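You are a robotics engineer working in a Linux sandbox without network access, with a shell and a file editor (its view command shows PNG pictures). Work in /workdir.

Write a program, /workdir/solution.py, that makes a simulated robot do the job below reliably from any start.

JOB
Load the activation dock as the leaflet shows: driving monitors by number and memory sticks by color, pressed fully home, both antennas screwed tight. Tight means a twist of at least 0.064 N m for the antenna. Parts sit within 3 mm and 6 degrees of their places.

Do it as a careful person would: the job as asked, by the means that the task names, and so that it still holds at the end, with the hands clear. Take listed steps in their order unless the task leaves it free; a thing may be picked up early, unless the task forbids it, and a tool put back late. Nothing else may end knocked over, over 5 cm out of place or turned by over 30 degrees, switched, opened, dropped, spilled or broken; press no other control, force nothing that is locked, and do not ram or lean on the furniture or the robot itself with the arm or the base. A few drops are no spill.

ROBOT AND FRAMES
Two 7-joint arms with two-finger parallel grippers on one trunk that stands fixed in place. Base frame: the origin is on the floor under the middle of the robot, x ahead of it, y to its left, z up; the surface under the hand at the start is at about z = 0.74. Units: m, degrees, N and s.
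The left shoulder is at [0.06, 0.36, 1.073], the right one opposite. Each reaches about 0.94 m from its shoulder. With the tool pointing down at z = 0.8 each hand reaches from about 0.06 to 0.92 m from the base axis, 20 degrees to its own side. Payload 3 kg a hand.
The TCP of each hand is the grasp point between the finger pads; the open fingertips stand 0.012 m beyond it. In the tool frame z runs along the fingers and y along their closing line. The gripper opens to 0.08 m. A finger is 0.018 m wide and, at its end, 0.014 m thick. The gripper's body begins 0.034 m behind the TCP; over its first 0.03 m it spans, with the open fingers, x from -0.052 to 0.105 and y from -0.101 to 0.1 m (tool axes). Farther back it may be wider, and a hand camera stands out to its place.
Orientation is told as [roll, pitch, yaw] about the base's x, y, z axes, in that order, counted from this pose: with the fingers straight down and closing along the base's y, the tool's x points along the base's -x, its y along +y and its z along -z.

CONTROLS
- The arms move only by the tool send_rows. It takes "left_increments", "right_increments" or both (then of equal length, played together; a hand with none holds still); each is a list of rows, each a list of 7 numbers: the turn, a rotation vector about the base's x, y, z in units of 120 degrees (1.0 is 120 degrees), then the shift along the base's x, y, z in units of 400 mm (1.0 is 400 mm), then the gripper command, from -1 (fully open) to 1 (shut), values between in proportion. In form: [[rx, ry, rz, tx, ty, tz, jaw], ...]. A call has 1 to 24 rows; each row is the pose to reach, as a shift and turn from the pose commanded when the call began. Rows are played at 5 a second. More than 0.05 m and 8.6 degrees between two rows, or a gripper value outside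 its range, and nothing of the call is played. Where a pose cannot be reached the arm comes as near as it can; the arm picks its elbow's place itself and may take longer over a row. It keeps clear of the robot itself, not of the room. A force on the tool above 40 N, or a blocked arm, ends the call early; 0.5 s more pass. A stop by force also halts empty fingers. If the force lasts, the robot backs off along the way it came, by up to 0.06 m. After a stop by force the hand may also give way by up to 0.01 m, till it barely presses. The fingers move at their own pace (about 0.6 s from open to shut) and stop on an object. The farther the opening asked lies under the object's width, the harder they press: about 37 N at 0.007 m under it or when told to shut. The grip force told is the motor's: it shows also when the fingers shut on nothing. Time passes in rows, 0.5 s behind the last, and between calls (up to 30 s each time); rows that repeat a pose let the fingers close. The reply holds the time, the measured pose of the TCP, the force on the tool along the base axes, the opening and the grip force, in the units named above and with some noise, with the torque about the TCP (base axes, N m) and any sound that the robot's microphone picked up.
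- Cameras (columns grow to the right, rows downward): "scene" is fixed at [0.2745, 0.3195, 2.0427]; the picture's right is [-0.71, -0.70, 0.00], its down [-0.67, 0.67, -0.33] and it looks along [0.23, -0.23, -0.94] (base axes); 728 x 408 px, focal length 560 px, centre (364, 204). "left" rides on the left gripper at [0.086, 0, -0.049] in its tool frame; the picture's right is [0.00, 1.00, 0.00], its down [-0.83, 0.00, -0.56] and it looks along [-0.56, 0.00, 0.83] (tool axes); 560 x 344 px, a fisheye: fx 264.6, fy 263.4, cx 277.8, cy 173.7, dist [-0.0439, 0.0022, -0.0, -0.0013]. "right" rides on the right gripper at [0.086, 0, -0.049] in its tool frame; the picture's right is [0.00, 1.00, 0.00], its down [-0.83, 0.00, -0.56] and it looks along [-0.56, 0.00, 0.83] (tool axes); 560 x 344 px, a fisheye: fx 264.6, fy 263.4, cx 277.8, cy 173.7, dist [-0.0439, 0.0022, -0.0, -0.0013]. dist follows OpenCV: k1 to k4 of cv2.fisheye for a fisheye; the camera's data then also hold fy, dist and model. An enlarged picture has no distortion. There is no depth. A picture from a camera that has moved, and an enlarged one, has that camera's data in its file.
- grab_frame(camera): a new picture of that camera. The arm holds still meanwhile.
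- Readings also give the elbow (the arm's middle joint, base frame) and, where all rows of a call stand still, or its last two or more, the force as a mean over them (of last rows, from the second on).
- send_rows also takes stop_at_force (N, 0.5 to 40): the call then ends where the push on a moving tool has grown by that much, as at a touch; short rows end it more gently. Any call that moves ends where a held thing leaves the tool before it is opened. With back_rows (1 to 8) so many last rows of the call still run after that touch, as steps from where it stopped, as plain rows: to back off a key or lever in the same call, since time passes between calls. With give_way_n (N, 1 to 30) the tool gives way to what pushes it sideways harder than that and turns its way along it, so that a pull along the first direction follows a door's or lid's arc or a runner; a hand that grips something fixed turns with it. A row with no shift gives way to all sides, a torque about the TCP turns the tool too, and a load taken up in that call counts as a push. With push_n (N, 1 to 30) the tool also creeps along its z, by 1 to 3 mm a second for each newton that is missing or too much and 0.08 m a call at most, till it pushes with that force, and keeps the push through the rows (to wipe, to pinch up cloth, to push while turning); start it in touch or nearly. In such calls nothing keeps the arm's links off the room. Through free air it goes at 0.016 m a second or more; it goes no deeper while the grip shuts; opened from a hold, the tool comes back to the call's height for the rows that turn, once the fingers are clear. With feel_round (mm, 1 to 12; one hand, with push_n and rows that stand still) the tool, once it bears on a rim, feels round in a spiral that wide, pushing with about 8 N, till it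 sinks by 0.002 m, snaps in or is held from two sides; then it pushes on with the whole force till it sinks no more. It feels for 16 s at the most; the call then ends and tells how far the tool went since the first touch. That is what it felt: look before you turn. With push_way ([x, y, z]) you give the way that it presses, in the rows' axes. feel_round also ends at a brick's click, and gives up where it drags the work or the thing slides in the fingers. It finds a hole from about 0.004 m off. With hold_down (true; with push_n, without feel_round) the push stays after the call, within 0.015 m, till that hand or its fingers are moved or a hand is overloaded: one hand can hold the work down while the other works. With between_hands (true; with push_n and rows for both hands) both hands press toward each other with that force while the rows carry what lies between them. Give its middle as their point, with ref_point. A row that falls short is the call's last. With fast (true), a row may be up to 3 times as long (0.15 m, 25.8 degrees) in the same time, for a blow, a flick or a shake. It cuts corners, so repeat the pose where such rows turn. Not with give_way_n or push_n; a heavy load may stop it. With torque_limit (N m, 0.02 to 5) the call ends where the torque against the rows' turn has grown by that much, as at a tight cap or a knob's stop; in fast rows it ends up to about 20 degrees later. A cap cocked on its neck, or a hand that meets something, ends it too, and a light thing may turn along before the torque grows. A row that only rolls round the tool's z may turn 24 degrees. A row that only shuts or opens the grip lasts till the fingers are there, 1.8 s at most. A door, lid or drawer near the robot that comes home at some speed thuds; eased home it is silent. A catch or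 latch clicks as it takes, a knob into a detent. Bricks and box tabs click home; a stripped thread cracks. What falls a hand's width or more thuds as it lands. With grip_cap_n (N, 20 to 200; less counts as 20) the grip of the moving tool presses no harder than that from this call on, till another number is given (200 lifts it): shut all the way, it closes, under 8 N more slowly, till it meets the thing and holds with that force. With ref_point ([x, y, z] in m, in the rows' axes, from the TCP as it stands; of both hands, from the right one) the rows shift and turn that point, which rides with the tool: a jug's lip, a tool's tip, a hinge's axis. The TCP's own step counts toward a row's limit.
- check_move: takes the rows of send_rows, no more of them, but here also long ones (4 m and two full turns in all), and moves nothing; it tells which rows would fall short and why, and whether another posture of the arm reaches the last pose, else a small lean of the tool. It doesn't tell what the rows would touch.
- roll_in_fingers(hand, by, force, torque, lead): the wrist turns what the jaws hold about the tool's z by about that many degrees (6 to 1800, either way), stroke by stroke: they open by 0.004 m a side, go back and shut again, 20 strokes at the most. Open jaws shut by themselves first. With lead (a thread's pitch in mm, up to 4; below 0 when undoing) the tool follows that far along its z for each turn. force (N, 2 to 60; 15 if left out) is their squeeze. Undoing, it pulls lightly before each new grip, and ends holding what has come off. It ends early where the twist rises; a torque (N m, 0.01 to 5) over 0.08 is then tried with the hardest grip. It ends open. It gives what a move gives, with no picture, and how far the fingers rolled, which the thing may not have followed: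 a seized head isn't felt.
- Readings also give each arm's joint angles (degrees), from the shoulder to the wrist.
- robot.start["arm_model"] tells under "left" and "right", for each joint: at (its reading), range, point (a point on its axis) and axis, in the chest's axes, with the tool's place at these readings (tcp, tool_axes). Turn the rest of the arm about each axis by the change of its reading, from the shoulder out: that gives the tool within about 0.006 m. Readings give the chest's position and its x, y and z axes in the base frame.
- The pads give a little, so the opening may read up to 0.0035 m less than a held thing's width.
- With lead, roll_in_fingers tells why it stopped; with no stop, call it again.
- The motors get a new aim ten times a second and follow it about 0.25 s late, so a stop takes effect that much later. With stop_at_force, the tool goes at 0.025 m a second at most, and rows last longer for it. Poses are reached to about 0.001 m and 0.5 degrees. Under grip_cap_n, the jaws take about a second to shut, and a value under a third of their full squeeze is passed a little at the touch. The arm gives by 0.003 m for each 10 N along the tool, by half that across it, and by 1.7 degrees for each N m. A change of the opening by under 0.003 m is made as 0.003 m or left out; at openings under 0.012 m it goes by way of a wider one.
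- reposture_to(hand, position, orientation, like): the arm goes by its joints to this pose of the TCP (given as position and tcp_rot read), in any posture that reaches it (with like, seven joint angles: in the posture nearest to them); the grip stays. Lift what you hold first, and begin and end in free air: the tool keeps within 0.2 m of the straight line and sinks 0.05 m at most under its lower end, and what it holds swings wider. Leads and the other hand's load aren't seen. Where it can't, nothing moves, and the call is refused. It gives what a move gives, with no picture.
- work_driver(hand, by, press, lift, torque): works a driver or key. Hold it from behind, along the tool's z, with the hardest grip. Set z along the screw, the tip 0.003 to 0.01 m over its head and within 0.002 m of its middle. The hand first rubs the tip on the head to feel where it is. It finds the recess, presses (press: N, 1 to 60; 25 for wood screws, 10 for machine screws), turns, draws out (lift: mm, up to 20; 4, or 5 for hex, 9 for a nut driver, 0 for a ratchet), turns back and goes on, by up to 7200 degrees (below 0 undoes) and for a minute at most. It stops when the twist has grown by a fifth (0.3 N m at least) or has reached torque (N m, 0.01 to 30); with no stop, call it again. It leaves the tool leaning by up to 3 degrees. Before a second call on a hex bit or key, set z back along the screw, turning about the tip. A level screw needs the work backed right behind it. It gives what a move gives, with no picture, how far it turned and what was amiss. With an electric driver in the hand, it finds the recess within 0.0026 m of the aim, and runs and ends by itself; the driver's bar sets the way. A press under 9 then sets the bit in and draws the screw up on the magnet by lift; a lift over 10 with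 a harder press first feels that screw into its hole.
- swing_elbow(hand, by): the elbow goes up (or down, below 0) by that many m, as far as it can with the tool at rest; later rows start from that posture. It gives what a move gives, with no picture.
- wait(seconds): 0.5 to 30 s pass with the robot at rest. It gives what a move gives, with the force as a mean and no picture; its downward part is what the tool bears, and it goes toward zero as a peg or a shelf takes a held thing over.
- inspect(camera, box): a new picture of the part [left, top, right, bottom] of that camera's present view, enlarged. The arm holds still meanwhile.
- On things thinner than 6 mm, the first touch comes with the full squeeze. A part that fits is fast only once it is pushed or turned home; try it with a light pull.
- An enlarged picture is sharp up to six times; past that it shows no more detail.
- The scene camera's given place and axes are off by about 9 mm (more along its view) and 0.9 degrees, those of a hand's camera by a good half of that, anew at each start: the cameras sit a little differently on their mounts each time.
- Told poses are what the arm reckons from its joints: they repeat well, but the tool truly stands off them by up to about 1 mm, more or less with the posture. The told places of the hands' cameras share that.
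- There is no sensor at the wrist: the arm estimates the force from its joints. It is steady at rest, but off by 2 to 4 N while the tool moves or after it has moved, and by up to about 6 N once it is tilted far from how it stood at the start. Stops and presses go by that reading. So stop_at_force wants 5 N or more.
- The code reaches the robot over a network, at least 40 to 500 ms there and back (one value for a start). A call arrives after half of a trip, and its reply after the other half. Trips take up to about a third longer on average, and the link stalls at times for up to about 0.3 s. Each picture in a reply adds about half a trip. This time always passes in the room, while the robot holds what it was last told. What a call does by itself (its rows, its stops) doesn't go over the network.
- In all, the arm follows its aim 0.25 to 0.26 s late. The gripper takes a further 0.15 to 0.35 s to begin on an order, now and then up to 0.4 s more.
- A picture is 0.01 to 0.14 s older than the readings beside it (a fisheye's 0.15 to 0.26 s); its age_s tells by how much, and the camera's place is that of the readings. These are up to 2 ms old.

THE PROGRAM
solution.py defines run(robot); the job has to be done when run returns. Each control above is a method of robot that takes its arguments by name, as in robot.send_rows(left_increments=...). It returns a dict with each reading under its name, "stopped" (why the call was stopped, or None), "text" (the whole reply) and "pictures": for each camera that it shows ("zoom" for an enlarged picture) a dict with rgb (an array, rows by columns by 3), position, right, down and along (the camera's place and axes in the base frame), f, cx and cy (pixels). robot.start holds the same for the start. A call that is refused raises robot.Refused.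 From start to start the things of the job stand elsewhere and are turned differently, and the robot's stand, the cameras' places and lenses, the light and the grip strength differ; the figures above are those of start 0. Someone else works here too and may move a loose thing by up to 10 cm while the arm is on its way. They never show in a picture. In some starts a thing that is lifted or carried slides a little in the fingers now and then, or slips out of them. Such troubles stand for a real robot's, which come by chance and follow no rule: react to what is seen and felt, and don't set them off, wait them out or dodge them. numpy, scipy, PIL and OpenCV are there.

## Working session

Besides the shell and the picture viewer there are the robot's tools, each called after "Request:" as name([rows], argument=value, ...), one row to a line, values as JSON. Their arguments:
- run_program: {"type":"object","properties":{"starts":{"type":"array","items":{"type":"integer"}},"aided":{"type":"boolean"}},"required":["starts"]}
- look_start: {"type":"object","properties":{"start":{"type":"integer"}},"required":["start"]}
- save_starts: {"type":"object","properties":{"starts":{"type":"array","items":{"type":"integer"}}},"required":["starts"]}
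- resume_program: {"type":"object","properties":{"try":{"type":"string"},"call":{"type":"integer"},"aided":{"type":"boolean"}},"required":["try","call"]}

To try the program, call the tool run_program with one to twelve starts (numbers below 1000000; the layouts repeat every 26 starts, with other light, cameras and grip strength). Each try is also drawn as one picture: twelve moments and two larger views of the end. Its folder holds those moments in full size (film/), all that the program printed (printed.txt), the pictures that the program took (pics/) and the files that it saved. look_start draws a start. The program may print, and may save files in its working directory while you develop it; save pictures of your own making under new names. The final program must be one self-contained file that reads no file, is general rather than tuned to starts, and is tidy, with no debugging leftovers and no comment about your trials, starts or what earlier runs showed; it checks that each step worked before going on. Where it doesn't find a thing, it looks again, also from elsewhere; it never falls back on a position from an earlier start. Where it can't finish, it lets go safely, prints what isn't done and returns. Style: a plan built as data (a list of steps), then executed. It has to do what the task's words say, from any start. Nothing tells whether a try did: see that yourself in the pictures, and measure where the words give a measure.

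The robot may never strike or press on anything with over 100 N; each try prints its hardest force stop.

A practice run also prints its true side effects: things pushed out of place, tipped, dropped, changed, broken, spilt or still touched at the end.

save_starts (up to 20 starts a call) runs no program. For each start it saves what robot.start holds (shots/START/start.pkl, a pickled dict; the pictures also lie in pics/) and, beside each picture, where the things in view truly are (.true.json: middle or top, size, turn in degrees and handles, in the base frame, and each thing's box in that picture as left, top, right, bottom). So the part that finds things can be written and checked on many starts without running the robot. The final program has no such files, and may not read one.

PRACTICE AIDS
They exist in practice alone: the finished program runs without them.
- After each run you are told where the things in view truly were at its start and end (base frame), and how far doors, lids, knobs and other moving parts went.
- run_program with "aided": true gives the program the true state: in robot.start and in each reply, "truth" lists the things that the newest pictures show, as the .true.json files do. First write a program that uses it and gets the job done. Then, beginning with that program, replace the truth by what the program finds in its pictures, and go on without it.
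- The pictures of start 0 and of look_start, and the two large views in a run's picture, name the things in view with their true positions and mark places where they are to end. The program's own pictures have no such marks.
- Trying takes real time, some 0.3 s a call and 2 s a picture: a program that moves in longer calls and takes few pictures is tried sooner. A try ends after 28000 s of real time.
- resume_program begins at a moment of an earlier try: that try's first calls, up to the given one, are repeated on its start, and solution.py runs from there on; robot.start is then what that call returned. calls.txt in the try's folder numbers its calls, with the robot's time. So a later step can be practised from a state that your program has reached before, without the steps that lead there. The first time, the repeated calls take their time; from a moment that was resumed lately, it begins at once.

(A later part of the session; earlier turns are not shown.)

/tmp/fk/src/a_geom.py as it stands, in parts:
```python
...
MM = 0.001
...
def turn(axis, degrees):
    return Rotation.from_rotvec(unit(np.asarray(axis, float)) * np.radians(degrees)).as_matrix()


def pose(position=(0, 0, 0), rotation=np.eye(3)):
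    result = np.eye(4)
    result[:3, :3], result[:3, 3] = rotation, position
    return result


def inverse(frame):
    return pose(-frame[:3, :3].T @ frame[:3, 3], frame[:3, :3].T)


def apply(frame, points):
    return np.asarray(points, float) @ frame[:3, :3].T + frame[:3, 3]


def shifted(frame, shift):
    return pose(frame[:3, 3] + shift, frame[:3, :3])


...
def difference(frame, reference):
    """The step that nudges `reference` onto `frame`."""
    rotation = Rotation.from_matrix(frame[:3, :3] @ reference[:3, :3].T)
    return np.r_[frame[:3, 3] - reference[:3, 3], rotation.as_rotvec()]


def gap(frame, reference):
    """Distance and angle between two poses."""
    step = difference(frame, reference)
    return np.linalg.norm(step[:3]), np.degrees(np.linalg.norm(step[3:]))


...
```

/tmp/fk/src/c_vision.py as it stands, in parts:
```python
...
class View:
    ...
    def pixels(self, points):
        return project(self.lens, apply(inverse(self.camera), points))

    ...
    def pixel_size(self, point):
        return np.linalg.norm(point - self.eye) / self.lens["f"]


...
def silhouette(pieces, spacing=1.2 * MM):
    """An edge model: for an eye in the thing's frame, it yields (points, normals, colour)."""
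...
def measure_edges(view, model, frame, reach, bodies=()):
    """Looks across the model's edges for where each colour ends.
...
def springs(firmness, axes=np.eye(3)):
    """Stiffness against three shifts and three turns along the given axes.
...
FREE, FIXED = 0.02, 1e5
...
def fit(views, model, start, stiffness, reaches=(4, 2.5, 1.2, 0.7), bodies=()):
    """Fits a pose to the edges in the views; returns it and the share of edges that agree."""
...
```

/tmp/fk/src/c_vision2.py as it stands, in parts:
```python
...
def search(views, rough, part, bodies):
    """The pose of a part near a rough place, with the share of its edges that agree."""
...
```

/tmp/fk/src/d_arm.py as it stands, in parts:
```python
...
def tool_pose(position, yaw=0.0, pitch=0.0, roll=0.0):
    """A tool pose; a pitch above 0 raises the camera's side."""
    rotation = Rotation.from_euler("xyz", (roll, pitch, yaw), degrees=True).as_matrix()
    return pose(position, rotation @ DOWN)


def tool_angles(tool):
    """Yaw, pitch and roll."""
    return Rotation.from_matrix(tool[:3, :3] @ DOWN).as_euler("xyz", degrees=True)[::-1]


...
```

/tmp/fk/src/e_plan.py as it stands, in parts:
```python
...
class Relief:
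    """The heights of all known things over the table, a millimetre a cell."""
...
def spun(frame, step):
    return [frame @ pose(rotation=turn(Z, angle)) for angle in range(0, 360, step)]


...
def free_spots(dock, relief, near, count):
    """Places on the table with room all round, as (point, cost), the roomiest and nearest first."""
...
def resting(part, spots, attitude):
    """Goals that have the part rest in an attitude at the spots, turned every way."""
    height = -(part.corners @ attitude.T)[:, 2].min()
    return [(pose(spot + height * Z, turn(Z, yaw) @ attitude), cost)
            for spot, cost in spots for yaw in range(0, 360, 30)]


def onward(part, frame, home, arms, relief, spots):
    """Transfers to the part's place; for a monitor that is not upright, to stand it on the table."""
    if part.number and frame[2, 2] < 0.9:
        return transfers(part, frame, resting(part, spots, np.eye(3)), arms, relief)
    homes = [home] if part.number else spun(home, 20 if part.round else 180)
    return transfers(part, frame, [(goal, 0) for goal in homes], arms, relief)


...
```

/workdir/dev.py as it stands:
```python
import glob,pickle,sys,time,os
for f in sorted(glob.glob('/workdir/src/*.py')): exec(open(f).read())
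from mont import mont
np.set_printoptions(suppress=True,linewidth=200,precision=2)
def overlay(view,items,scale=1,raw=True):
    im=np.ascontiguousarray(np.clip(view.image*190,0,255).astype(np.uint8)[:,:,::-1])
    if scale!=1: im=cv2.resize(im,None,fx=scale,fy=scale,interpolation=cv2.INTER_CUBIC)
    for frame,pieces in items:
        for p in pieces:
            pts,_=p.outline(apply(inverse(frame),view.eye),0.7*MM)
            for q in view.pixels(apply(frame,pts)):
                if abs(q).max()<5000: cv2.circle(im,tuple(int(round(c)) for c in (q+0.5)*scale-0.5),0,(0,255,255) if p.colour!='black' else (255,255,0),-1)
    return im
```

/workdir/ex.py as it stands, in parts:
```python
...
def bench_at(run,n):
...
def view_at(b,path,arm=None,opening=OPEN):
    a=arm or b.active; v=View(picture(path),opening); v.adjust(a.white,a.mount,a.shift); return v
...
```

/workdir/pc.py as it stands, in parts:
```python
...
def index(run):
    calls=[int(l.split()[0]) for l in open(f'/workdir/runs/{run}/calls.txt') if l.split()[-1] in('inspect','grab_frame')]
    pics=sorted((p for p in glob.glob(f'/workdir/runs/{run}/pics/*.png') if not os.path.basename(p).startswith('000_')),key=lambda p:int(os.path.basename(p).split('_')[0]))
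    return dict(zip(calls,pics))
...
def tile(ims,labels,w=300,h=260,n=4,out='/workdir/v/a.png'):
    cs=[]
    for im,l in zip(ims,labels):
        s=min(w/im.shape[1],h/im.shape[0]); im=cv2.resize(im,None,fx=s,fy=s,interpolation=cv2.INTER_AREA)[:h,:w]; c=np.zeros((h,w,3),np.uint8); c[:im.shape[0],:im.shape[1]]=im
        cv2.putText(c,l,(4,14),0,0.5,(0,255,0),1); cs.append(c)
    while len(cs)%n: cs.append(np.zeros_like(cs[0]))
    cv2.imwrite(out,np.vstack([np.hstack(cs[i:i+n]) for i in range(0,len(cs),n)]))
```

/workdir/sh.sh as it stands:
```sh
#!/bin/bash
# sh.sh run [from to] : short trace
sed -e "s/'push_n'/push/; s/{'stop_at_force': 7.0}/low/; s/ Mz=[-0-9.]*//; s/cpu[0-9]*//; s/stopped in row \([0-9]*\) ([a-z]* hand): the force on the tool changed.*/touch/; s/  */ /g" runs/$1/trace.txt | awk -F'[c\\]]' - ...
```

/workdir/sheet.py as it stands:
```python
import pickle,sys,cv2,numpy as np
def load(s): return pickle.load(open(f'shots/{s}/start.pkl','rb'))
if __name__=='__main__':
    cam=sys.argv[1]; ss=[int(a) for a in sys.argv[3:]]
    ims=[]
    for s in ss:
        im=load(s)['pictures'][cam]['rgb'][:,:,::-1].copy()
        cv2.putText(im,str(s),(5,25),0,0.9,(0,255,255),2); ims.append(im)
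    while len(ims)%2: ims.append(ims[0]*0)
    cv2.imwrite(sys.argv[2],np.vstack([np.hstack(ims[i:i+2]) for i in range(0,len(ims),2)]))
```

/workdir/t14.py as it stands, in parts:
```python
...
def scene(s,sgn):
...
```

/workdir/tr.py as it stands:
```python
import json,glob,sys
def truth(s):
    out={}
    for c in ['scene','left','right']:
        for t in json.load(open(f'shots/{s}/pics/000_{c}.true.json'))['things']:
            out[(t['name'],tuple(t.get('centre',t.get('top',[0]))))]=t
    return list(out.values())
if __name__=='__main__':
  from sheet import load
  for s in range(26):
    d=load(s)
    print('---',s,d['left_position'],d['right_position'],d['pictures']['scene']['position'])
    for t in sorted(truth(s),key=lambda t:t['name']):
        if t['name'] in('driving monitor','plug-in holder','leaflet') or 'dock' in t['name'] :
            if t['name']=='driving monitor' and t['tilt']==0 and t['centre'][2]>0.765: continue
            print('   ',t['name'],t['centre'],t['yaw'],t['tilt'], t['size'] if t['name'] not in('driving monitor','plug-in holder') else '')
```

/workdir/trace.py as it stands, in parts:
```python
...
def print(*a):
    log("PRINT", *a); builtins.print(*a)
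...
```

```bash
cd /workdir; cat pc.py ex.py t14.py | head -120
```

```text
import glob,re,cv2,os,json,numpy as np
def index(run):
    calls=[int(l.split()[0]) for l in open(f'/workdir/runs/{run}/calls.txt') if l.split()[-1] in('inspect','grab_frame')]
    pics=sorted((p for p in glob.glob(f'/workdir/runs/{run}/pics/*.png') if not os.path.basename(p).startswith('000_')),key=lambda p:int(os.path.basename(p).split('_')[0]))
    return dict(zip(calls,pics))
def picture(p,start=None):
    d=json.load(open(p[:-3]+'json')); d['rgb']=cv2.imread(p)[:,:,::-1].copy(); return d
def tile(ims,labels,w=300,h=260,n=4,out='/workdir/v/a.png'):
    cs=[]
    for im,l in zip(ims,labels):
        s=min(w/im.shape[1],h/im.shape[0]); im=cv2.resize(im,None,fx=s,fy=s,interpolation=cv2.INTER_AREA)[:h,:w]; c=np.zeros((h,w,3),np.uint8); c[:im.shape[0],:im.shape[1]]=im
        cv2.putText(c,l,(4,14),0,0.5,(0,255,0),1); cs.append(c)
    while len(cs)%n: cs.append(np.zeros_like(cs[0]))
    cv2.imwrite(out,np.vstack([np.hstack(cs[i:i+n]) for i in range(0,len(cs),n)]))
from dev import *
from pc import *
class Fake: pass
def bench_at(run,n):
    st=pickle.load(open(f'runs/{run}/state_{n}.pkl','rb')); start=pickle.load(open('shots/0/start.pkl','rb'))
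    start={**start,'pictures':{s:a.pop('lens') for s,a in zip(('left','right'),st['arms'])}}
    fake=Fake(); fake.start=start; plan=make_plan(); b=Bench(fake,[p for p,_ in plan])
    for a,d in zip(b.arms,st['arms']): a.__dict__.update(d)
    b.dock=st['dock']; b.active={a.side:a for a in b.arms}.get(st['active'])
    b.fixtures={k:(f,DOCK_SHAPE+DOCK_PRINT if k=='dock' else LEAFLET_SHAPE if k=='leaflet' else HOLDER_SHAPE) for k,f in st['fixtures'].items()}
    for (p,(x,y)),f,d in zip(plan,st['poses'],st['done']):
        p.pose=f; p.home=b.dock@pose((x*MM,y*MM,p.seat))
        if d: b.done.add(p)
    return b
def view_at(b,path,arm=None,opening=OPEN):
    a=arm or b.active; v=View(picture(path),opening); v.adjust(a.white,a.mount,a.shift); return v
def examines(pattern,name):
    for f in sorted(glob.glob(f'runs/{pattern}/trace.txt')):
        run=f.split('/')[1]
        if run=='022_start7': continue
        I=index(run)
        for l in open(f):
            m=re.match(r'\[\d+ c(\d+)\] examine (\S+ \S+) . a=\S+ \[(.*?)\] err=\[(.*?)\] tilt=(\S+)/(\S+)',l)
            if m and name in m[2]:
                n=int(m[1]); b=bench_at(run,n); part=next(p for p in b.parts if p.name==m[2])
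                ks=sorted(k for k in I if k<=n+1)[-2:]
                yield run,n,b,part,[view_at(b,I[k]) for k in ks],(np.array(m[3].split(),float)-np.array(m[4].split(),float))*MM,float(m[6])
from dev import *
from tr import truth
from sheet import load
import json
DK=json.load(open('docks.json'))
class Fake: pass
r=Fake(); r.start=load(0); arms=[Arm(r,s,dict(r.start)) for s in('left','right')]
def scene(s,sgn):
    T=truth(s); dock=flat_pose(*DK[str(s)][:2],0.774,-90)
    fixed=[(dock,DOCK_SHAPE+NEIGHBOUR_SHAPE)]; parts=[]
    for t in T:
        f=flat_pose(*t['centre'],t['yaw']) if 'centre' in t else None
        if t['name']=='plug-in holder': fixed.append((f,HOLDER_SHAPE))
        if t['name']=='leaflet': fixed.append((f@pose((0,-0.0965,-0.133)),LEAFLET_SHAPE))
    M=sorted([t for t in T if t['name']=='driving monitor'],key=lambda t:-t['tilt']+sgn*t['centre'][0])
    for i,t in enumerate(M):
        p=monitor(i+1,'red'); p.pose=flat_pose(*t['centre'],t['yaw'])@pose(rotation=turn(X,sgn*t['tilt'])); k=(i*sgn+(sgn<0)*5)%6+1
        p.home=dock@pose((*np.array(SOCKETS[k])*MM,p.seat)); parts.append(p)
    for t in T:
        left=t.get('centre',[0,0])[1]>dock[1,3]
        if t['name']=='memory stick':
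            p=stick('pink' if left else 'purple'); p.home=dock@pose((*np.array(PORTS['pink' if left else 'purple'])*MM,p.seat)); p.pose=flat_pose(*t['centre'],t['yaw']); parts.append(p)
    for t in T:
        left=t.get('centre',[0,0])[1]>dock[1,3]
        if t['name']=='antenna':
            p=antenna('antenna'); p.home=dock@pose((*np.array(STUDS['left' if left else 'right'])*MM,p.seat)); p.pose=flat_pose(*t['centre'],t['yaw']); parts.append(p)
    return dock,fixed,parts
if __name__=='__main__':
  sgn=int(sys.argv[1])
  for s in (map(int,sys.argv[2:]) if len(sys.argv)>2 else range(26)):
    dock,fixed,parts=scene(s,sgn); out=[]; t0=time.time()
    for p in parts:
        o=[]
        for k in range(4):
            rel=Relief(fixed+[(q.pose,q.shape) for q in parts if q is not p])
            R=routes(p,p.home,arms,rel,dock)
            if not R: o.append('NONE'); break
            t=R[0]; place=t.goal@inverse(t.grip); a,b=tool_angles(t.pick)[1],tool_angles(place)[1]
            o.append(f"{t.arm.side[0]}{t.cost:.1f}"+(f"({a:.0f},{b:.0f})" if abs(a)+abs(b)>1 else '')); p.pose=t.goal
            if np.linalg.norm(t.goal[:3,3]-p.home[:3,3])<1e-4: break
        p.pose=p.home; out.append(p.name[0]+':'+'>'.join(o))
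    print(s,*out,'%.0fs'%(time.time()-t0),flush=True)
```

```bash
cd /workdir; cat > t28.py <<'E'
from ex import *
ims=[];L=[]
for s,c in ((53,545),(55,596),(55,526),(59,403),(73,519),(75,483),(77,434),(73,492)):
    I=index(f'024_start{s}'); k=max(x for x in I if x<=c+1); ims.append(cv2.imread(I[k])); L.append(f'{s} {k}')
tile(ims,L,w=340,h=340)
E
python t28.py; W=190 ./sh.sh 024_start55 515 585; grep -l "err=\[ 0.4  1.2  1.2\]\|c492\]  *grip" runs/024*/trace.txt
```

```text
[1047 c518] examine monitor 6 l a=0.71 [ 700.8 -187.9 768.2] err=[-1.2 -0.9 0.2] tilt=0.0/0 misfit=[168.3 -13.8 29.4] 
[1047 c518] choose r c=0.9 w=24/38 pick=[60.4 -8. ] place=[89.9 -8. ] goal=[748.8 -26.6 782. ] at=[0. 0. 8.5] 
[1053 c520] hop l p=[ 419.6 500.3 1019.7] ang=[-0.2 0.1 -0.1] F=[ 1.9 -0.9 2.3] w=79.6 dq [ 1. 0. -1. -0. -1. 0. 0.]
[1066 c528] r low p=[ 700.4 -188. 777. ] ang=[60.2 -8.1 -0.2] F=[ 0. -1.2 0.4] w=38.4 
[1072 c532] grip a=0.77 d=[0.4 0.1 0.6] [-0. -0. 0.] w=23.9 err=[-0.9 -1.9 -0.2] tilt=0.2/1 nominal err=[-0.8 -1.5 0.4] tilt=0.2/1
[1072 c533] look_at_dock [ 0.5 -0.2 -0. ] 
[1079 c538] r low p=[749.6 -26.1 797.1] ang=[90. -8.3 -0.1] F=[-3. -0.7 -3.9] w=23.9 touch
[1084 c540] r {push: 15} p=[749.5 -26.1 791.6] ang=[90. -8.4 -0.1] F=[-10. -3.5 12. ] w=23.9 ['heard: snap']
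[1084 c541] ease rest=[-1.4 -1.3 0.4] p=[749.4 -26.1 791.6] ang=[90. -8.4 -0.2] F=[-3.7 -1.6 4.2] w=23.9 
[1099 c549] examine monitor 6 r a=0.88 [749. -26.9 782.8] err=[-1. -1.9 0.8] tilt=0.0/1 misfit=[0.4 0.8 0.2] 
[1107 c553] examine purple stick r a=0.90 [ 643.2 -219.3 773.2] err=[-0.8 -1.3 0.2] tilt=0.0/0 misfit=[404.8 -13.8 28.4] 
[1107 c553] choose l c=2.8 w=19/33 pick=[-28.5 -16. ] place=[ -0.1 -16. ] goal=[749.3 171.4 787. ] at=[-0. 6. 9.] 
[1123 c558] l low p=[ 637.7 -214.9 782.2] ang=[-28.6 -16. -0.2] F=[3. 0.9 1.2] w=32.7 
[1130 c562] grip a=1.00 d=[-0.2 0.1 0.2] [-0. -0. 0.] w=19.1 err=[-1.3 -0.7 -0.6] tilt=0.3/0 nominal err=[-1.5 -0.8 -0.4] tilt=0.3/0
[1130 c563] look_at_dock [ 0. -0. 0.] 
[1138 c568] l low p=[743.8 171.5 801.3] ang=[ -0.5 -16. 0. ] F=[ 2. -0.7 3.6] w=19.1 touch
[1142 c570] l {push: 15} p=[743.8 171.3 800.7] ang=[ -0.4 -16.2 0.1] F=[-4. 1.9 14.5] w=19.1 
[1145 c571] l {push: 22} p=[743.9 171.6 796.3] ang=[ -0.3 -16.7 -0.2] F=[-6. 3.9 21.5] w=19.1 ['heard: snap']
[1147 c573] ease rest=[0.2 1. 3.4] p=[743.9 171.7 796.2] ang=[ -0.4 -16.6 -0.2] F=[4. 0.4 4.9] w=19.1 
[1161 c581] hop l p=[750.7 161.3 899.7] ang=[-80. 0.1 -0.1] F=[ 1.6 -0.1 1.1] w=80.0 dq [-1. 0. 1. -0. -1. 0. 0.]
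[1162 c583] examine purple stick l a=1.00 [750.6 171.7 787.1] err=[-0.4 -1.3 0.1] tilt=0.0/1 misfit=[1.3 0.1 1. ] 
runs/024_start55/trace.txt
runs/024_start77/trace.txt
```

View /workdir/v/a.png

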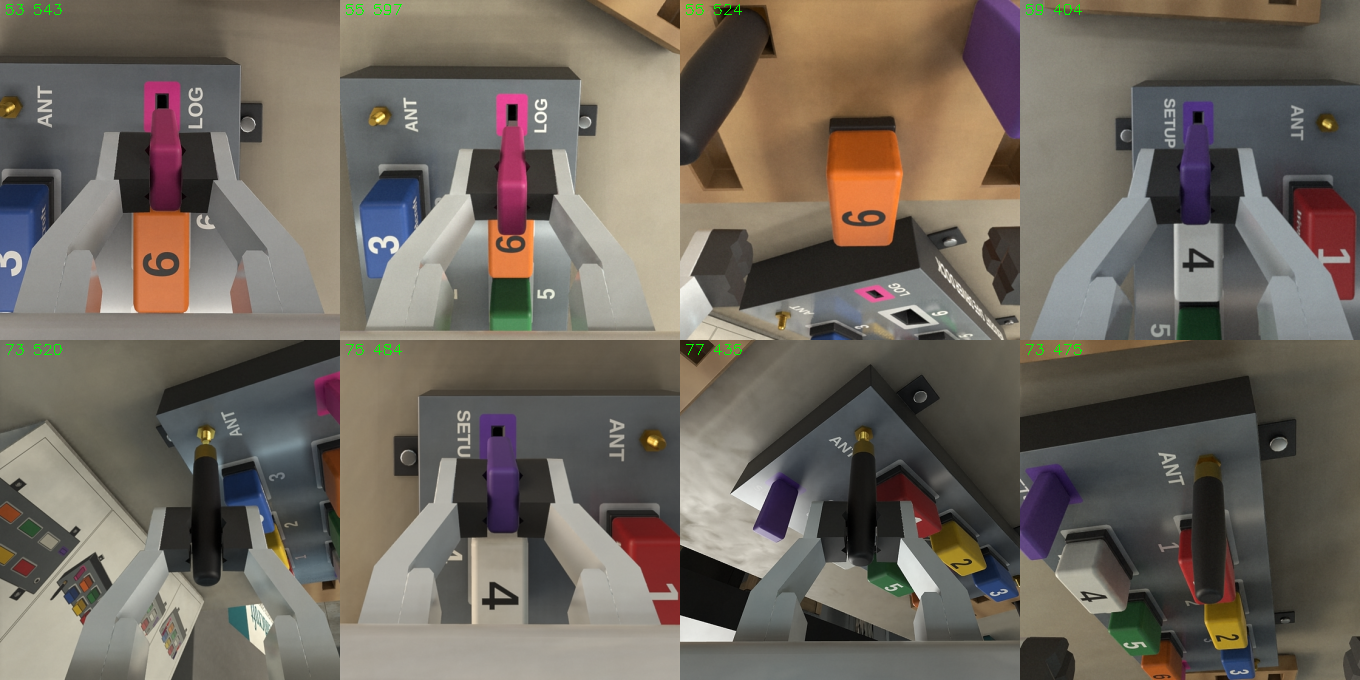

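```bash
cd /workdir; grep -l "1060 c526" runs/024*/trace.txt; f=$(grep -l "1060 c526" runs/024*/trace.txt | cut -d/ -f2); W=190 ./sh.sh $f 515 550; grep -h -B3 -A1 "slipped" runs/024*/trace.txt | grep "examine\|choose\|left the" | cut -c1-10,60-260 | head -0; for f in runs/024*/trace.txt; do awk -v f=$f '/choose/{c=$0} /examine/{e=$4" "$5} /slipped/{print substr(f,15,2), e, substr(c,1,90), $1}' $f; done | sed 's/  */ /g'
```

```text
runs/024_start58/trace.txt
[1052 c522] l low p=[577.7 331.5 784.8] ang=[-96.6 -8. -0.1] F=[-1. 0.3 1. ] w=23.1 
[1060 c526] grip a=0.56 d=[0. 0.1 0. ] [-0. 0. 0.] w=8.4 err=[ 1.5 -1.6 19.9] tilt=0.2/1 nominal err=[ 1.4 -1.6 19.9] tilt=0.2/1
[1060 c527] look_at_dock [ 0.2 -0. 0.3] 
[1064 c529] l {} p=[602.1 -85. 820. ] ang=[-90.3 -8.2 0.2] F=[-2.2 0.5 15.6] w=8.4 
[1066 c530] l {} p=[601. -85. 818.4] ang=[-89.9 -8.1 0.5] F=[-1. -1.3 16.7] w=8.4 ['heard: snap']
[1067 c531] l {} p=[600.8 -84.9 818.3] ang=[-90.4 -8.2 0. ] F=[-0.5 -2.7 18.3] w=8.4 
[1068 c532] l {} p=[600.8 -85. 818.2] ang=[-90. -7.9 0. ] F=[-1.1 -4.2 20.1] w=8.4 
[1069 c533] l low p=[600.8 -84.8 815.6] ang=[-90. -7.9 0. ] F=[-1.4 0. -3.2] w=8.4 touch
[1075 c534] l {push: 10, 'feel_round': 4} p=[599.3 -83.9 815.4] ang=[-90.2 -8.8 1. ] F=[-1.6 2. -2. ] w=8.4 stopped in row 10 (left hand): it sank and bears again, or is held fro 
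[1077 c536] l {} p=[600.4 -83.5 815.4] ang=[-90.3 -9.2 1.5] F=[-1.4 0.1 16.1] w=8.4 
[1078 c537] l {} p=[600.6 -83.5 815.4] ang=[-90.3 -9.3 1.6] F=[-0.8 -0.4 18.7] w=8.4 
[1078 c537] ease rest=[-1.1 -4.2 20.1] p=[600.6 -83.5 815.4] ang=[-90.3 -9.3 1.6] F=[-0.8 -0.4 18.7] w=8.4 
[1081 c539] l {} p=[599.9 -81.8 837.2] ang=[-90.1 -7.5 -0.4] F=[-0.6 0.5 1.5] w=3.5 stopped in row 3 (left hand): the held thing left the tool; the comman 
[1081 c539] PRINT a part slipped out of the left hand
53 monitor 6 [662 c378] choose r c=0.1 w=24/38 pick=[82.3 0. ] place=[90.1 0. ] goal=[ 699. -125.2 [682
55 monitor 2 [317 c151] choose l c=3.4 w=46/60 pick=[-30.4 24. ] place=[179.9 24. ] goal=[815. 43.2 [336
55 monitor 3 [618 c296] choose r c=4.2 w=46/60 pick=[59.8 16. ] place=[179.9 16. ] goal=[814.8 -26.8 7 [641
58 monitor 1 [143 c62] choose l c=0.2 w=24/38 pick=[-29.9 0. ] place=[-90. 0.] goal=[667. 113.9 78 [162
58 monitor 1 [337 c152] choose l c=0.5 w=24/38 pick=[29.9 0. ] place=[-90. -0.] goal=[667. 113.9 782 [365
58 pink stick [1034 c513] choose l c=0.6 w=9/23 pick=[-96.3 -8. ] place=[-90. -8.] goal=[600.9 -84. 7 [1081
61 monitor 1 [128 c62] choose l c=0.2 w=24/38 pick=[-30.2 0. ] place=[-90.1 -0. ] goal=[765.5 163.8 [145
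73 monitor 6 [655 c310] choose r c=0.0 w=24/38 pick=[84.9 0. ] place=[89.9 0. ] goal=[649.6 -74.4 782 [672
75 monitor 2 [339 c181] choose l c=2.6 w=46/60 pick=[-18.3 8. ] place=[180. 8.] goal=[766.8 46.2 7 [359
75 monitor 5 [669 c366] choose l c=0.1 w=24/38 pick=[-89.5 0. ] place=[-90. -0.] goal=[700.8 46.2 7 [681
75 right antenna [1336 c688] choose r c=0.5 w=13/27 pick=[-55.1 -8. ] place=[-10. -8.] goal=[776.8 -81.8 [1354
75 monitor 2 [1660 c838] choose r c=4.8 w=46/60 pick=[120.1 -32. ] place=[120. 58.] goal=[563.8 6.2 [1677
```

```bash
cd /workdir; cat > t28.py <<'E'
from ex import *
def held_cases(pattern):
  for f in sorted(glob.glob(f'runs/{pattern}/trace.txt')):
    run=f.split('/')[1]; I=index(run)
    for l in open(f):
        m=re.match(r'\[\d+ c(\d+)\] examine (\S+ \S+) ',l)
        if m: n,name=int(m[1]),m[2]
        m=re.match(r'\[\d+ c\d+\] choose (.) c=\S+ w=(\d+)/\d+ pick=\[(.*?)\] place=\[(.*?)\] goal=\[(.*?)\] at=\[(.*?)\]',l)
        if m: ch=m
        m=re.match(r'\[\d+ c(\d+)\] +(grip a=|PRINT the .* has slid)',l)
        if m:
            b=bench_at(run,n); part=next(p for p in b.parts if p.name==name); arm=b.arms[ch[1]=='r']
            k=max(x for x in I if x<=int(m[1])+1); v=view_at(b,I[k],arm,int(ch[2])*MM)
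            if 'grip' in m[2]: g=pickle.load(open(f'runs/{run}/grip_{m[1]}.pkl','rb'))['grip']
            else:
                yaw,pitch=map(float,ch[4].split()); at=np.array(ch[6].split(),float)*MM; best=None
                for goal in spun(part.home,180):
                    if part.round: goal=pose(part.home[:3,3],turn(Z,yaw))
                    tool=tool_pose(apply(goal,at),yaw,pitch); gg=inverse(tool)@goal
                    sc=gap(v.tool@gg,shifted(goal,0.033*Z))[0] if 0 else np.linalg.norm((v.tool@gg)[:2,3]-goal[:2,3])
                    if best is None or sc<best[0]: best=sc,gg
                g=best[1]
            yield run,k,b,part,v,g,'slid' in m[2],l
if __name__=='__main__':
  ims=[];L=[]
  for run,k,b,part,v,g,slid,l in held_cases('024*'):
    if slid or (run[-2:],k) in(('58',527),('77',493)):
        st=springs([1,1,1,FIXED,FIXED,FIXED])
        fr,a=fit([v],silhouette(part.shape),v.tool@g,st,(3,2,1.5,1,0.7))
        p,n,o,w=measure_edges(v,silhouette(part.shape),v.tool@g,1.5*MM)
        im=overlay(v,[(v.tool@g,part.shape)])
        for q,ww in zip(v.pixels(p),w): cv2.circle(im,tuple(int(c) for c in q),2,(0,int(255*ww),int(255*(1-ww))),-1)
        c=v.pixels((v.tool@g)[:3,3]).astype(int); h=int(0.035/v.pixel_size((v.tool@g)[:3,3])); im=im[max(0,c[1]-h):c[1]+h,max(0,c[0]-h):c[0]+h]
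        ims.append(im); L.append(f'{run[-2:]} {k} a={a:.2f} n={len(p)}'); print(L[-1],difference(fr,v.tool@g)[:3]*1000)
  tile(ims,L,w=340,h=340)
E
python t28.py
```

```text
53 543 a=0.00 n=8 [0. 0. 0.]
55 597 a=0.00 n=9 [0. 0. 0.]
58 527 a=0.56 n=16 [ 0.14  0.02 -0.  ]
59 404 a=0.29 n=11 [-0.   -0.2   0.15]
73 520 a=0.10 n=55 [ 0.08 -0.05 -0.02]
75 484 a=0.00 n=8 [0. 0. 0.]
77 435 a=0.07 n=41 [ 0.04 -0.03 -0.01]
77 493 a=0.38 n=47 [-0.13 -0.24  0.03]
```

View /workdir/v/a.png

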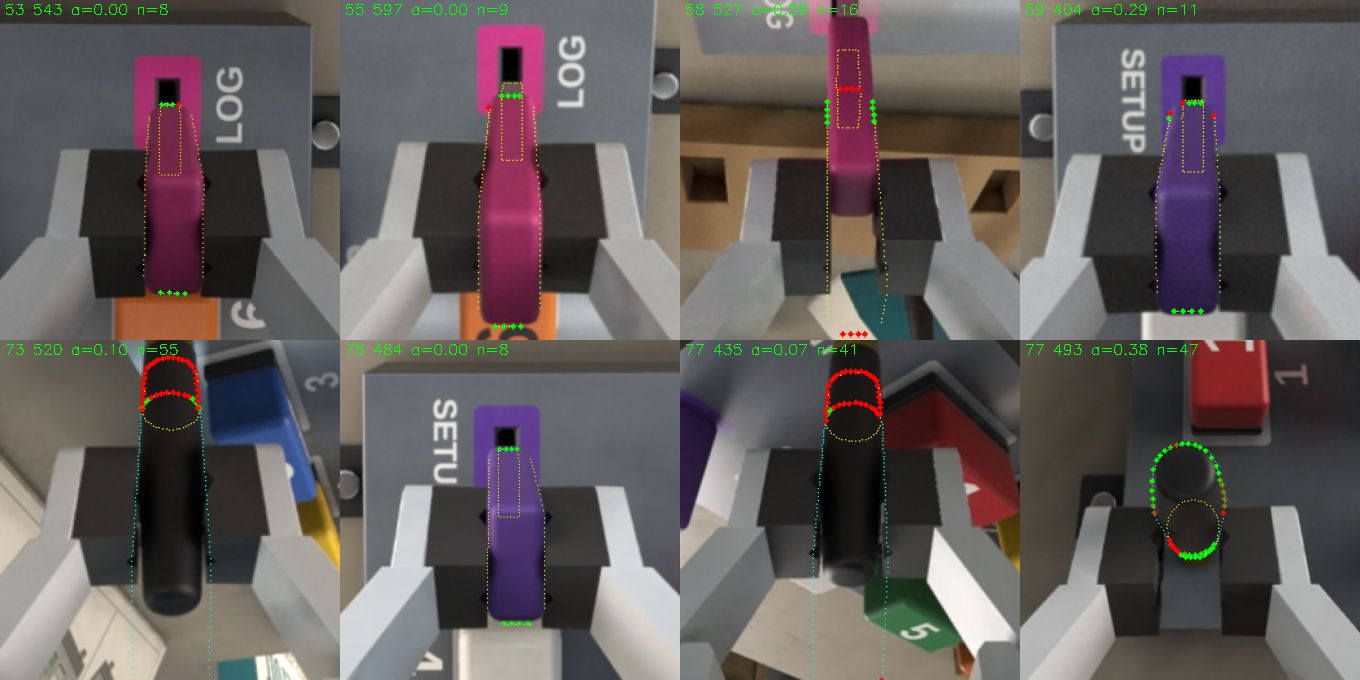

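```bash
cd /workdir; python - <<'E'
import glob,re,numpy as np
for f in sorted(glob.glob('runs/0*/trace.txt')):
    ch=None;ex=None
    for l in open(f):
        if ' examine ' in l: ex=l
        if ' choose ' in l: ch=l
        m=re.search(r'grip a=(\S+).* w=(\S+) .*nominal err=\[(.*?)\] tilt=(\S+)',l)
        if m:
            e=np.array(m[3].split(),float); t=m[4].split('/')
            if np.linalg.norm(e)>4 and np.linalg.norm(e)<45 or abs(float(t[0])-float(t[1]))>3:
                e0=re.search(r'err=\[(.*?)\]',ex)
                print(f[5:17],l.split()[1],ex.split()[3:5],'w',m[2],e,m[4],'ex',e0 and e0[1],re.sub(' +',' ',re.search(r'place=.*?\]',ch)[0]),re.sub(' +',' ',re.search(r'at=.*?\]',ch)[0]) if 'at=' in ch else '')
E
grep -c "" /dev/null; python - <<'E'
import glob,re
for f in glob.glob('/workdir/runs/024_start7[37]/calls.txt'): print(open(f).read()[:300])
E
```

```text
022_start12/ c593] ['pink', 'stick'] w 9.0 [-0.3  0.   0.4] 0.4/6 ex -0.2 -1.6 -0.1 place=[-90. -9.9] at=[-0. 0. 9.]
022_start12/ c602] ['pink', 'stick'] w 9.0 [-1.  -0.5 -0.2] 0.1/6 ex -0.2 -1.6 -0.1 place=[-90. -9.9] at=[-0. 0. 9.]
022_start12/ c609] ['pink', 'stick'] w 9.0 [-1.   0.2 -0.9] 0.3/6 ex -0.2 -1.6 -0.1 place=[-90. -9.9] at=[-0. 0. 9.]
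022_start20/ c808] ['purple', 'stick'] w 19.1 [ 4.7 -0.6  6.9] 0.1/6 ex 2.6 0.1 1.4 place=[-179.9 0.5] at=[-0. 0. 9.]
022_start7/t c52] ['monitor', '1'] w 39.7 [ 6.7 -6.2  2.4] 89.8/90 ex  6.9 -5.4  1.1 place=[30. 0.] at=[ 0. -3. 0.]
022_start7/t c388] ['monitor', '3'] w 39.7 [ 6.9 -6.9  0. ] 90.1/90 ex  6.2 -6.4  0.  place=[150. 24.] at=[-3. 6. -0.]
022_start7/t c411] ['monitor', '3'] w 45.9 [ 6.2 -5.4 -1.1] 0.4/0 ex  6.3 -5.8  0.3 place=[150. 62.] at=[-0. 6. 17.5]
022_start7/t c436] ['monitor', '3'] w 45.9 [ 6.4 -5.9 -0.7] 0.1/1 ex  6.2 -6.4  0.2 place=[ 5. -16.] at=[-0. 0. 11.5]
022_start7/t c463] ['monitor', '3'] w 45.9 [ 5.2 -6.3  2.7] 0.3/1 ex  6.4 -6.2  0.4 place=[ 5. -16.] at=[-0. -3. 11.5]
022_start7/t c494] ['monitor', '3'] w 45.9 [ 5.4 -5.8  2.8] 0.3/0 ex  6.  -6.1  0.6 place=[-175. 16.] at=[ 0. -3. 11.5]
022_start7/t c596] ['monitor', '3'] w 24.0 [ 6.4 -8.   0. ] 0.2/2 ex  6.1 -5.6  0.8 place=[ 95. -29.5] at=[ 3. -0. 11.5]
022_start7/t c606] ['monitor', '3'] w 24.0 [ 7.2 -8.8 -0.5] 0.5/1 ex  6.1 -5.6  0.8 place=[ 95. -29.5] at=[ 3. -0. 11.5]
022_start7/t c617] ['monitor', '3'] w 24.0 [ 6.7 -8.  -1.5] 0.3/0 ex  6.1 -5.6  0.8 place=[ 95. -29.5] at=[ 3. -0. 11.5]
022_start7/t c953] ['monitor', '6'] w 24.0 [ 6.6 -5.5  0.4] 0.4/1 ex  6.7 -5.6  0.3 place=[95. 0.] at=[ 0. -0. 8.5]
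022_start7/t c963] ['monitor', '6'] w 24.0 [ 6.8 -5.9 -1.2] 0.1/0 ex  6.7 -5.6  0.3 place=[95. 0.] at=[ 0. -0. 8.5]
022_start7/t c974] ['monitor', '6'] w 24.0 [ 6.7 -4.8 -1.3] 0.4/0 ex  6.7 -5.6  0.3 place=[95. 0.] at=[ 0. -0. 8.5]
022_start7/t c1006] ['monitor', '6'] w 45.9 [ 5.6 -6.3  0.3] 0.3/0 ex  6.8 -5.4  0.3 place=[5. 0.] at=[-0. -0. 8.5]
022_start7/t c1034] ['monitor', '6'] w 24.0 [ 5.8 -5.5 -0. ] 0.0/0 ex  6.3 -6.2 -0.5 place=[95. 0.1] at=[-0. 0. 8.5]
022_start7/t c1044] ['monitor', '6'] w 24.0 [ 6.8 -5.1 -1.6] 0.2/0 ex  6.3 -6.2 -0.5 place=[95. 0.1] at=[-0. 0. 8.5]
022_start7/t c1054] ['monitor', '6'] w 24.0 [ 6.4 -4.8 -2.1] 0.1/0 ex  6.3 -6.2 -0.5 place=[95. 0.1] at=[-0. 0. 8.5]
022_start7/t c1086] ['monitor', '6'] w 23.5 [ 6.9 -6.2  3.3] 0.3/1 ex  8.1 -6.1 -0.9 place=[95. -4.5] at=[ 0. 0. 11.5]
022_start7/t c1095] ['monitor', '6'] w 23.5 [ 5.9 -5.3 -0.9] 0.1/1 ex  8.1 -6.1 -0.9 place=[95. -4.5] at=[ 0. 0. 11.5]
022_start7/t c1104] ['monitor', '6'] w 23.5 [ 6.3 -5.5 -0.4] 0.0/0 ex  8.1 -6.1 -0.9 place=[95. -4.5] at=[ 0. 0. 11.5]
022_start7/t c1132] ['monitor', '6'] w 24.0 [ 6.2 -6.4  0.7] 0.3/2 ex  6.3 -6.1  1.  place=[95. 8.6] at=[-3. -0. 8.5]
022_start7/t c1143] ['monitor', '6'] w 24.0 [ 6.1 -6.  -0.4] 0.2/0 ex  6.3 -6.1  1.  place=[95. 8.6] at=[-3. -0. 8.5]
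022_start7/t c1154] ['monitor', '6'] w 24.0 [ 6.1 -6.1 -1.9] 0.2/0 ex  6.3 -6.1  1.  place=[95. 8.6] at=[-3. -0. 8.5]
022_start7/t c1227] ['monitor', '6'] w 24.0 [ 5.7 -5.3  0. ] 0.3/1 ex  6.5 -5.6 -0.1 place=[95. 9.2] at=[-0. 0. 11.5]
022_start7/t c1237] ['monitor', '6'] w 24.0 [ 5.9 -5.6 -1.5] 0.1/0 ex  6.5 -5.6 -0.1 place=[95. 9.2] at=[-0. 0. 11.5]
022_start7/t c1247] ['monitor', '6'] w 24.0 [ 7.  -5.7 -2.1] 0.2/0 ex  6.5 -5.6 -0.1 place=[95. 9.2] at=[-0. 0. 11.5]
022_start7/t c1278] ['monitor', '6'] w 24.0 [ 6.2 -5.4  0.7] 0.1/1 ex  6.5 -6.5  0.2 place=[95. 9.9] at=[-0. 0. 11.5]
022_start7/t c1288] ['monitor', '6'] w 24.0 [ 6.6 -6.3 -1.3] 0.3/1 ex  6.5 -6.5  0.2 place=[95. 9.9] at=[-0. 0. 11.5]
022_start7/t c1296] ['monitor', '6'] w 24.0 [ 6.5 -5.7 -1.4] 0.1/0 ex  6.5 -6.5  0.2 place=[95. 9.9] at=[-0. 0. 11.5]
022_start7/t c1321] ['monitor', '6'] w 24.0 [ 6.9 -4.9 -0.4] 0.2/1 ex  7.5 -6.7 -0.6 place=[95. 8.6] at=[-3. -0. 8.5]
022_start7/t c1331] ['monitor', '6'] w 24.0 [ 6.2 -5.3 -2.3] 0.4/1 ex  7.5 -6.7 -0.6 place=[95. 8.6] at=[-3. -0. 8.5]
022_start7/t c1339] ['monitor', '6'] w 24.0 [ 6.4 -5.8 -2. ] 0.2/0 ex  7.5 -6.7 -0.6 place=[95. 8.6] at=[-3. -0. 8.5]
022_start7/t c1413] ['monitor', '6'] w 24.0 [ 6.3 -6.7 -0.7] 0.2/0 ex  6.9 -6.7  0.1 place=[ 95. -10.9] at=[-0. 0. 11.5]
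022_start7/t c1423] ['monitor', '6'] w 24.0 [ 6.4 -5.7 -0.9] 0.2/0 ex  6.9 -6.7  0.1 place=[ 95. -10.9] at=[-0. 0. 11.5]
022_start7/t c1433] ['monitor', '6'] w 24.0 [ 6.8 -5.5 -0.9] 0.1/0 ex  6.9 -6.7  0.1 place=[ 95. -10.9] at=[-0. 0. 11.5]
022_start7/t c1490] ['purple', 'stick'] w 18.9 [ 5.7 -6.1  0.1] 0.3/1 ex  7.1 -5.9  0.1 place=[-175. 32.] at=[0. 3. 9.]
022_start7/t c1501] ['purple', 'stick'] w 18.9 [ 6.3 -6.3 -0.2] 0.3/1 ex  7.1 -5.9  0.1 place=[-175. 32.] at=[0. 3. 9.]
022_start7/t c1511] ['purple', 'stick'] w 18.9 [ 5.8 -5.4 -0.9] 0.2/1 ex  7.1 -5.9  0.1 place=[-175. 32.] at=[0. 3. 9.]
022_start7/t c1542] ['purple', 'stick'] w 18.9 [ 5.4 -6.5 -0.2] 0.4/1 ex  6.9 -5.9  0.5 place=[ 5. -15.9] at=[-0. -6. 18.]
022_start7/t c1552] ['purple', 'stick'] w 18.9 [ 5.9 -6.  -0.8] 0.3/1 ex  6.9 -5.9  0.5 place=[ 5. -15.9] at=[-0. -6. 18.]
022_start7/t c1563] ['purple', 'stick'] w 18.9 [ 5.7 -6.8 -0.9] 0.3/0 ex  6.9 -5.9  0.5 place=[ 5. -15.9] at=[-0. -6. 18.]
022_start7/t c1596] ['purple', 'stick'] w 19.4 [ 7.3 -5.9 -0.2] 0.3/0 ex  5.7 -6.2 -0.1 place=[ 5. -24.] at=[-0. 3. 9.]
022_start7/t c1606] ['purple', 'stick'] w 18.9 [ 7.4 -5.7 -1.5] 0.1/1 ex  5.7 -6.2 -0.1 place=[ 5. -24.] at=[-0. 3. 9.]
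022_start7/t c1616] ['purple', 'stick'] w 18.9 [ 9.4 -5.9 -2.6] 0.1/1 ex  5.7 -6.2 -0.1 place=[ 5. -24.] at=[-0. 3. 9.]
022_start7/t c1971] ['right', 'antenna'] w 13.0 [ 5.9 -6.   0.5] 0.5/1 ex  6.5 -6.9 -0.2 place=[175. 16.] at=[-3. 0. 2.]
022_start9/t c148] ['monitor', '2'] w 45.3 [1.1 0.3 4.5] 0.3/0 ex  0.2  0.8 -0.1 place=[180. 0.] at=[ 0. -0. 17.5]
022_start9/t c494] ['pink', 'stick'] w 9.0 [ 0.3 -0.3 -0.4] 0.0/5 ex  0.7  2.2 -0.1 place=[-90. -5.] at=[ 0. -0. 9.]
022_start9/t c528] ['pink', 'stick'] w 18.6 [ -1.8   1.  -11.9] 0.3/179 ex  0.4 11.1 -3.1 place=[ -0. -35.8] at=[ 0. 6. 15.]
024_start58/ c526] ['pink', 'stick'] w 8.4 [ 1.4 -1.6 19.9] 0.2/1 ex  1.2 -0.5 -0.5 place=[-90. -8.] at=[ 0. -0. 12.]
0
1 3.2 s send_rows
2 5.9 s send_rows
3 6.3 s grab_frame
4 9.5 s send_rows
5 10.7 s send_rows
6 11.1 s grab_frame
7 13.5 s send_rows
8 13.9 s grab_frame
9 14.5 s inspect
10 15.2 s inspect
11 19.2 s send_rows
12 19.6 s grab_frame
13 20.2 s inspect
14 24.2 s send_rows
15 24.7 s grab_frame
16 25.3 s insp
1 3.0 s send_rows
2 5.7 s send_rows
3 6.2 s grab_frame
4 9.1 s send_rows
5 10.3 s send_rows
6 10.8 s grab_frame
7 13.2 s send_rows
8 13.6 s grab_frame
9 14.3 s inspect
10 15.0 s inspect
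11 18.8 s send_rows
12 19.3 s grab_frame
13 20.0 s inspect
14 24.0 s send_rows
15 24.5 s grab_frame
16 25.2 s insp
```

```bash
cd /workdir; cat > t29.py <<'E'
from t14 import *
def loaded(s):
    dock,fixed,parts=scene(s,1)
    return dock,fixed,parts
for s in map(int,sys.argv[1:]):
    dock,fixed,parts=loaded(s); print('layout',s,dock[:2,3])
    for i in (6,7,8,9):
        p=parts[i]; rel=Relief(fixed+[(q.home if j<i else q.pose,q.shape) for j,q in enumerate(parts) if q is not p])
        spots=free_spots(dock,rel,p.home[:3,3],3)
        for an,att in (('flat',turn(X,90)),('edge',turn(X,90)@turn(Z,90)))[:1 if p.round else 2]:
            for sp in spots[:2]:
                t0=time.time(); row=[]
                for g,_ in resting(p,[sp],att):
                    R=onward(p,g,p.home,arms,rel,spots)
                    row.append('   -    ' if not R else f"{R[0].arm.side[0]}{R[0].cost:3.1f}{tool_angles(R[0].pick)[1]:+3.0f} ")
                print(p.name[:6],an,(sp[0][:2]*100).round().astype(int),''.join(row),'%.1fs'%(time.time()-t0))
E
OMP_NUM_THREADS=1 python t29.py 7 > /tmp/f1.txt &  OMP_NUM_THREADS=1 python t29.py 12; wait; cat /tmp/f1.txt; W=170 ./sh.sh 024_start55 1000 1315 | grep -v "hop\|low\|ease" | tail -22
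```

```text
layout 12 [0.79 0.13]
purple flat [62 17]    -       -       -       -       -       -       -       -       -       -       -       -     0.8s
purple flat [62 11]    -       -       -       -       -       -       -       -       -       -       -       -     0.8s
purple edge [62 17]    -       -       -       -       -    l5.1-24 l3.6-24 l3.6-28 l4.7-24    -    l3.6+48 l3.6+48  1.2s
purple edge [62 11]    -       -       -       -       -    l5.1-24 l3.6-24 l3.7-28 l5.0-24 l3.5-24 l3.6+48 l3.6+48  1.2s
pink s flat [ 68 -11]    -       -       -       -       -       -       -       -       -       -       -       -     0.8s
pink s flat [62 -7]    -       -       -       -       -       -       -       -       -       -       -       -     0.8s
pink s edge [ 68 -11]    -       -    r6.0-28    -       -       -       -       -    r7.2-24 r5.4-28 r5.6-28    -     1.2s
pink s edge [62 -7] r5.1-28 r5.1-28 r5.5-32 r5.7-28    -       -       -       -       -    r5.5-28 r7.6-24 r5.7-28  1.3s
antenn flat [ 68 -11] r5.0+36 r5.0+36 r5.1-28 r6.5-24 r7.2+28 r6.1+28 r4.8+36 r5.8+32 r4.8+44 r5.4-28 r5.3-24 r5.0+44  1.0s
antenn flat [62 -7] r4.9+44 r4.9+44 r5.1-28 r5.1+32 r5.4+28 r4.9+32 r5.3+32 r4.8+44 r4.8+44 r5.4+40 l5.7+48 r5.3+40  1.0s
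antenn flat [62 17]    -       -    l5.8+36 l4.6+40 l5.9+36 l4.6-24 l4.2-24 l3.8+44 l4.7-24    -    l3.3+44 l3.3+44  0.9s
antenn flat [62 11]    -       -    l6.3+32 l5.3+36 l5.9+36 l4.6-24 l4.2-24 l4.0+40 l5.6-24 l4.1-28 l3.3+44 l3.3+44  0.9s
layout 7 [0.72 0.02]
purple flat [53 16]    -       -       -       -       -       -       -       -       -       -       -       -     0.8s
purple flat [55  6]    -       -       -       -       -       -       -       -       -       -       -       -     0.8s
purple edge [53 16] l3.6+48    -    l3.7+48 l4.1+48 l4.7-24 l4.6-24 l3.1-24 l3.7-28    -       -    l3.7+48 l3.6+48  1.3s
purple edge [55  6]    -    l7.5-32    -       -       -    l5.0-24 l3.7-24 l3.8-24    -    l3.6-24 l3.6+48 l3.6+48  1.3s
pink s flat [55 -2]    -       -       -       -       -       -       -       -       -       -       -       -     0.8s
pink s flat [55  4]    -       -       -       -       -       -       -       -       -       -       -       -     0.8s
pink s edge [55 -2] r3.8-24 r5.1-32    -       -       -    r7.3-32    -    r4.8+52 r4.8+52 r3.7-24    -    r3.8-24  1.3s
pink s edge [55  4] r3.8-24 r5.1-32    -       -       -    r7.2-32    -    r4.8+52 r4.8+52 r4.1-24 r5.1-24 r3.8-28  1.3s
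antenn flat [55 -2] r4.1-24 r4.0-24 r5.9+36 r4.5+44 r6.0+36 r6.3-24    -    r3.3+44 r3.3+44 r3.9-24 r5.5-24 r4.0-24  1.0s
antenn flat [55  4] r4.1-24 r4.0-24 r5.9+36 r5.4+36 r7.6+40 r6.1-24    -    r3.3+44 r3.3+44 r3.5+44 r4.1-28 r3.9-24  1.0s
antenn flat [55  6]    -    l7.4-28 l5.8+36 l4.5+44 l5.9+36 l4.0-24 l4.1-24 l4.1-24 r6.8+48 l3.9-24 l3.3+44 l3.3+44  1.0s
antenn flat [53 16] l3.4+44 l5.4+40 l3.4+44 l3.4+44 l4.0+44 l4.9-24 l3.5+44 l4.1-28 r6.9+48 l4.8-24 l3.4+44 l3.3+44  0.9s
[2374 c1161] examine right antenna r a=0.70 [825.3 -84.9 807.2] err=[-0.7 -1.9 0.2] tilt=0.0/0 misfit=[0.7 0.2 0. ] 
[2374 c1161] stroke_poses right 16 [ 80. -24. -0.] 
[2397 c1173] r {push: 5} p=[826. -86. 813.9] ang=[-39.8 -24.3 -0. ] F=[-5.6 -7.5 6.5] w=12.2 
[2524 c1234] examine right antenna r a=0.90 [825. -85. 807.2] err=[-1. -2. 0.2] tilt=0.0/0 misfit=[0.4 0.2 0. ] 
[2543 c1240] examine monitor 1 l a=1.00 [815.3 113.3 782.1] err=[-0.7 -1.7 0.1] tilt=0.0/0 misfit=[0.2 0.1 0.2] 
[2555 c1245] examine monitor 2 l a=1.00 [814.7 43.4 782.4] err=[-1.3 -1.6 0.4] tilt=0.0/1 misfit=[0.3 0.4 0.4] 
[2565 c1249] examine monitor 3 l a=0.94 [814.5 -26.4 782.5] err=[-1.5 -1.4 0.5] tilt=0.0/1 misfit=[0.5 0.5 0.2] 
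[2574 c1253] examine monitor 4 l a=0.98 [749.3 113.3 782.1] err=[-0.7 -1.7 0.1] tilt=0.0/0 misfit=[0.1 0.1 0.2] 
[2582 c1257] examine monitor 5 l a=0.99 [749. 43.5 782.1] err=[-1. -1.5 0.1] tilt=0.0/0 misfit=[0.2 0.1 0.1] 
[2592 c1261] examine monitor 6 l a=0.68 [749.1 -26.3 782.1] err=[-0.9 -1.3 0.1] tilt=0.0/1 misfit=[0.4 0.1 0.1] 
[2602 c1265] examine purple stick l a=0.97 [750.4 171.4 787.1] err=[-0.6 -1.6 0.1] tilt=0.0/1 misfit=[1.1 0.1 0.5] 
[2614 c1271] examine pink stick l a=0.98 [609.1 2.7 749.4] err=[-0.9 -1.3 0.4] tilt=90.0/90 misfit=[164.6 -37.6 108.7] 
[2614 c1271] choose r c=3.3 w=9/23 pick=[ 20.8 -24. ] place=[-90.1 66. ] goal=[748.6 -84.6 787. ] at=[ 9. -0. 12.] 
[2645 c1286] grip a=0.80 d=[0.2 0.2 0.2] [0. 0. 0.] w=8.5 err=[-0.4 -2.5 -1.5] tilt=0.3/0 nominal err=[-0.6 -2.8 -1.6] tilt=0.3/0
[2645 c1287] look_at_dock [ 0.5 -0.5 0.1] 
[2655 c1293] r {push: 15} p=[749.3 -94.5 797.5] ang=[-89.7 66.2 0.5] F=[-7.2 -1.1 15.1] w=8.5 ['heard: snap']
[2671 c1301] examine pink stick r a=1.00 [748.8 -84.8 787.2] err=[-1.2 -1.8 0.2] tilt=0.0/0 misfit=[0.2 0.2 0.1] 
[2686 c1306] examine left antenna l a=0.75 [825.8 171.7 806.9] err=[-0.2 -1.3 -0.1] tilt=0.0/0 misfit=[ 0.7 -0.1 0. ] 
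[2705 c1312] examine right antenna r a=0.76 [825.2 -84.4 807.3] err=[-0.8 -1.4 0.3] tilt=0.0/0 misfit=[0.7 0.3 0. ] 
[2713 c1314] PRINT The dock is loaded.
[2713 c1314] END
```

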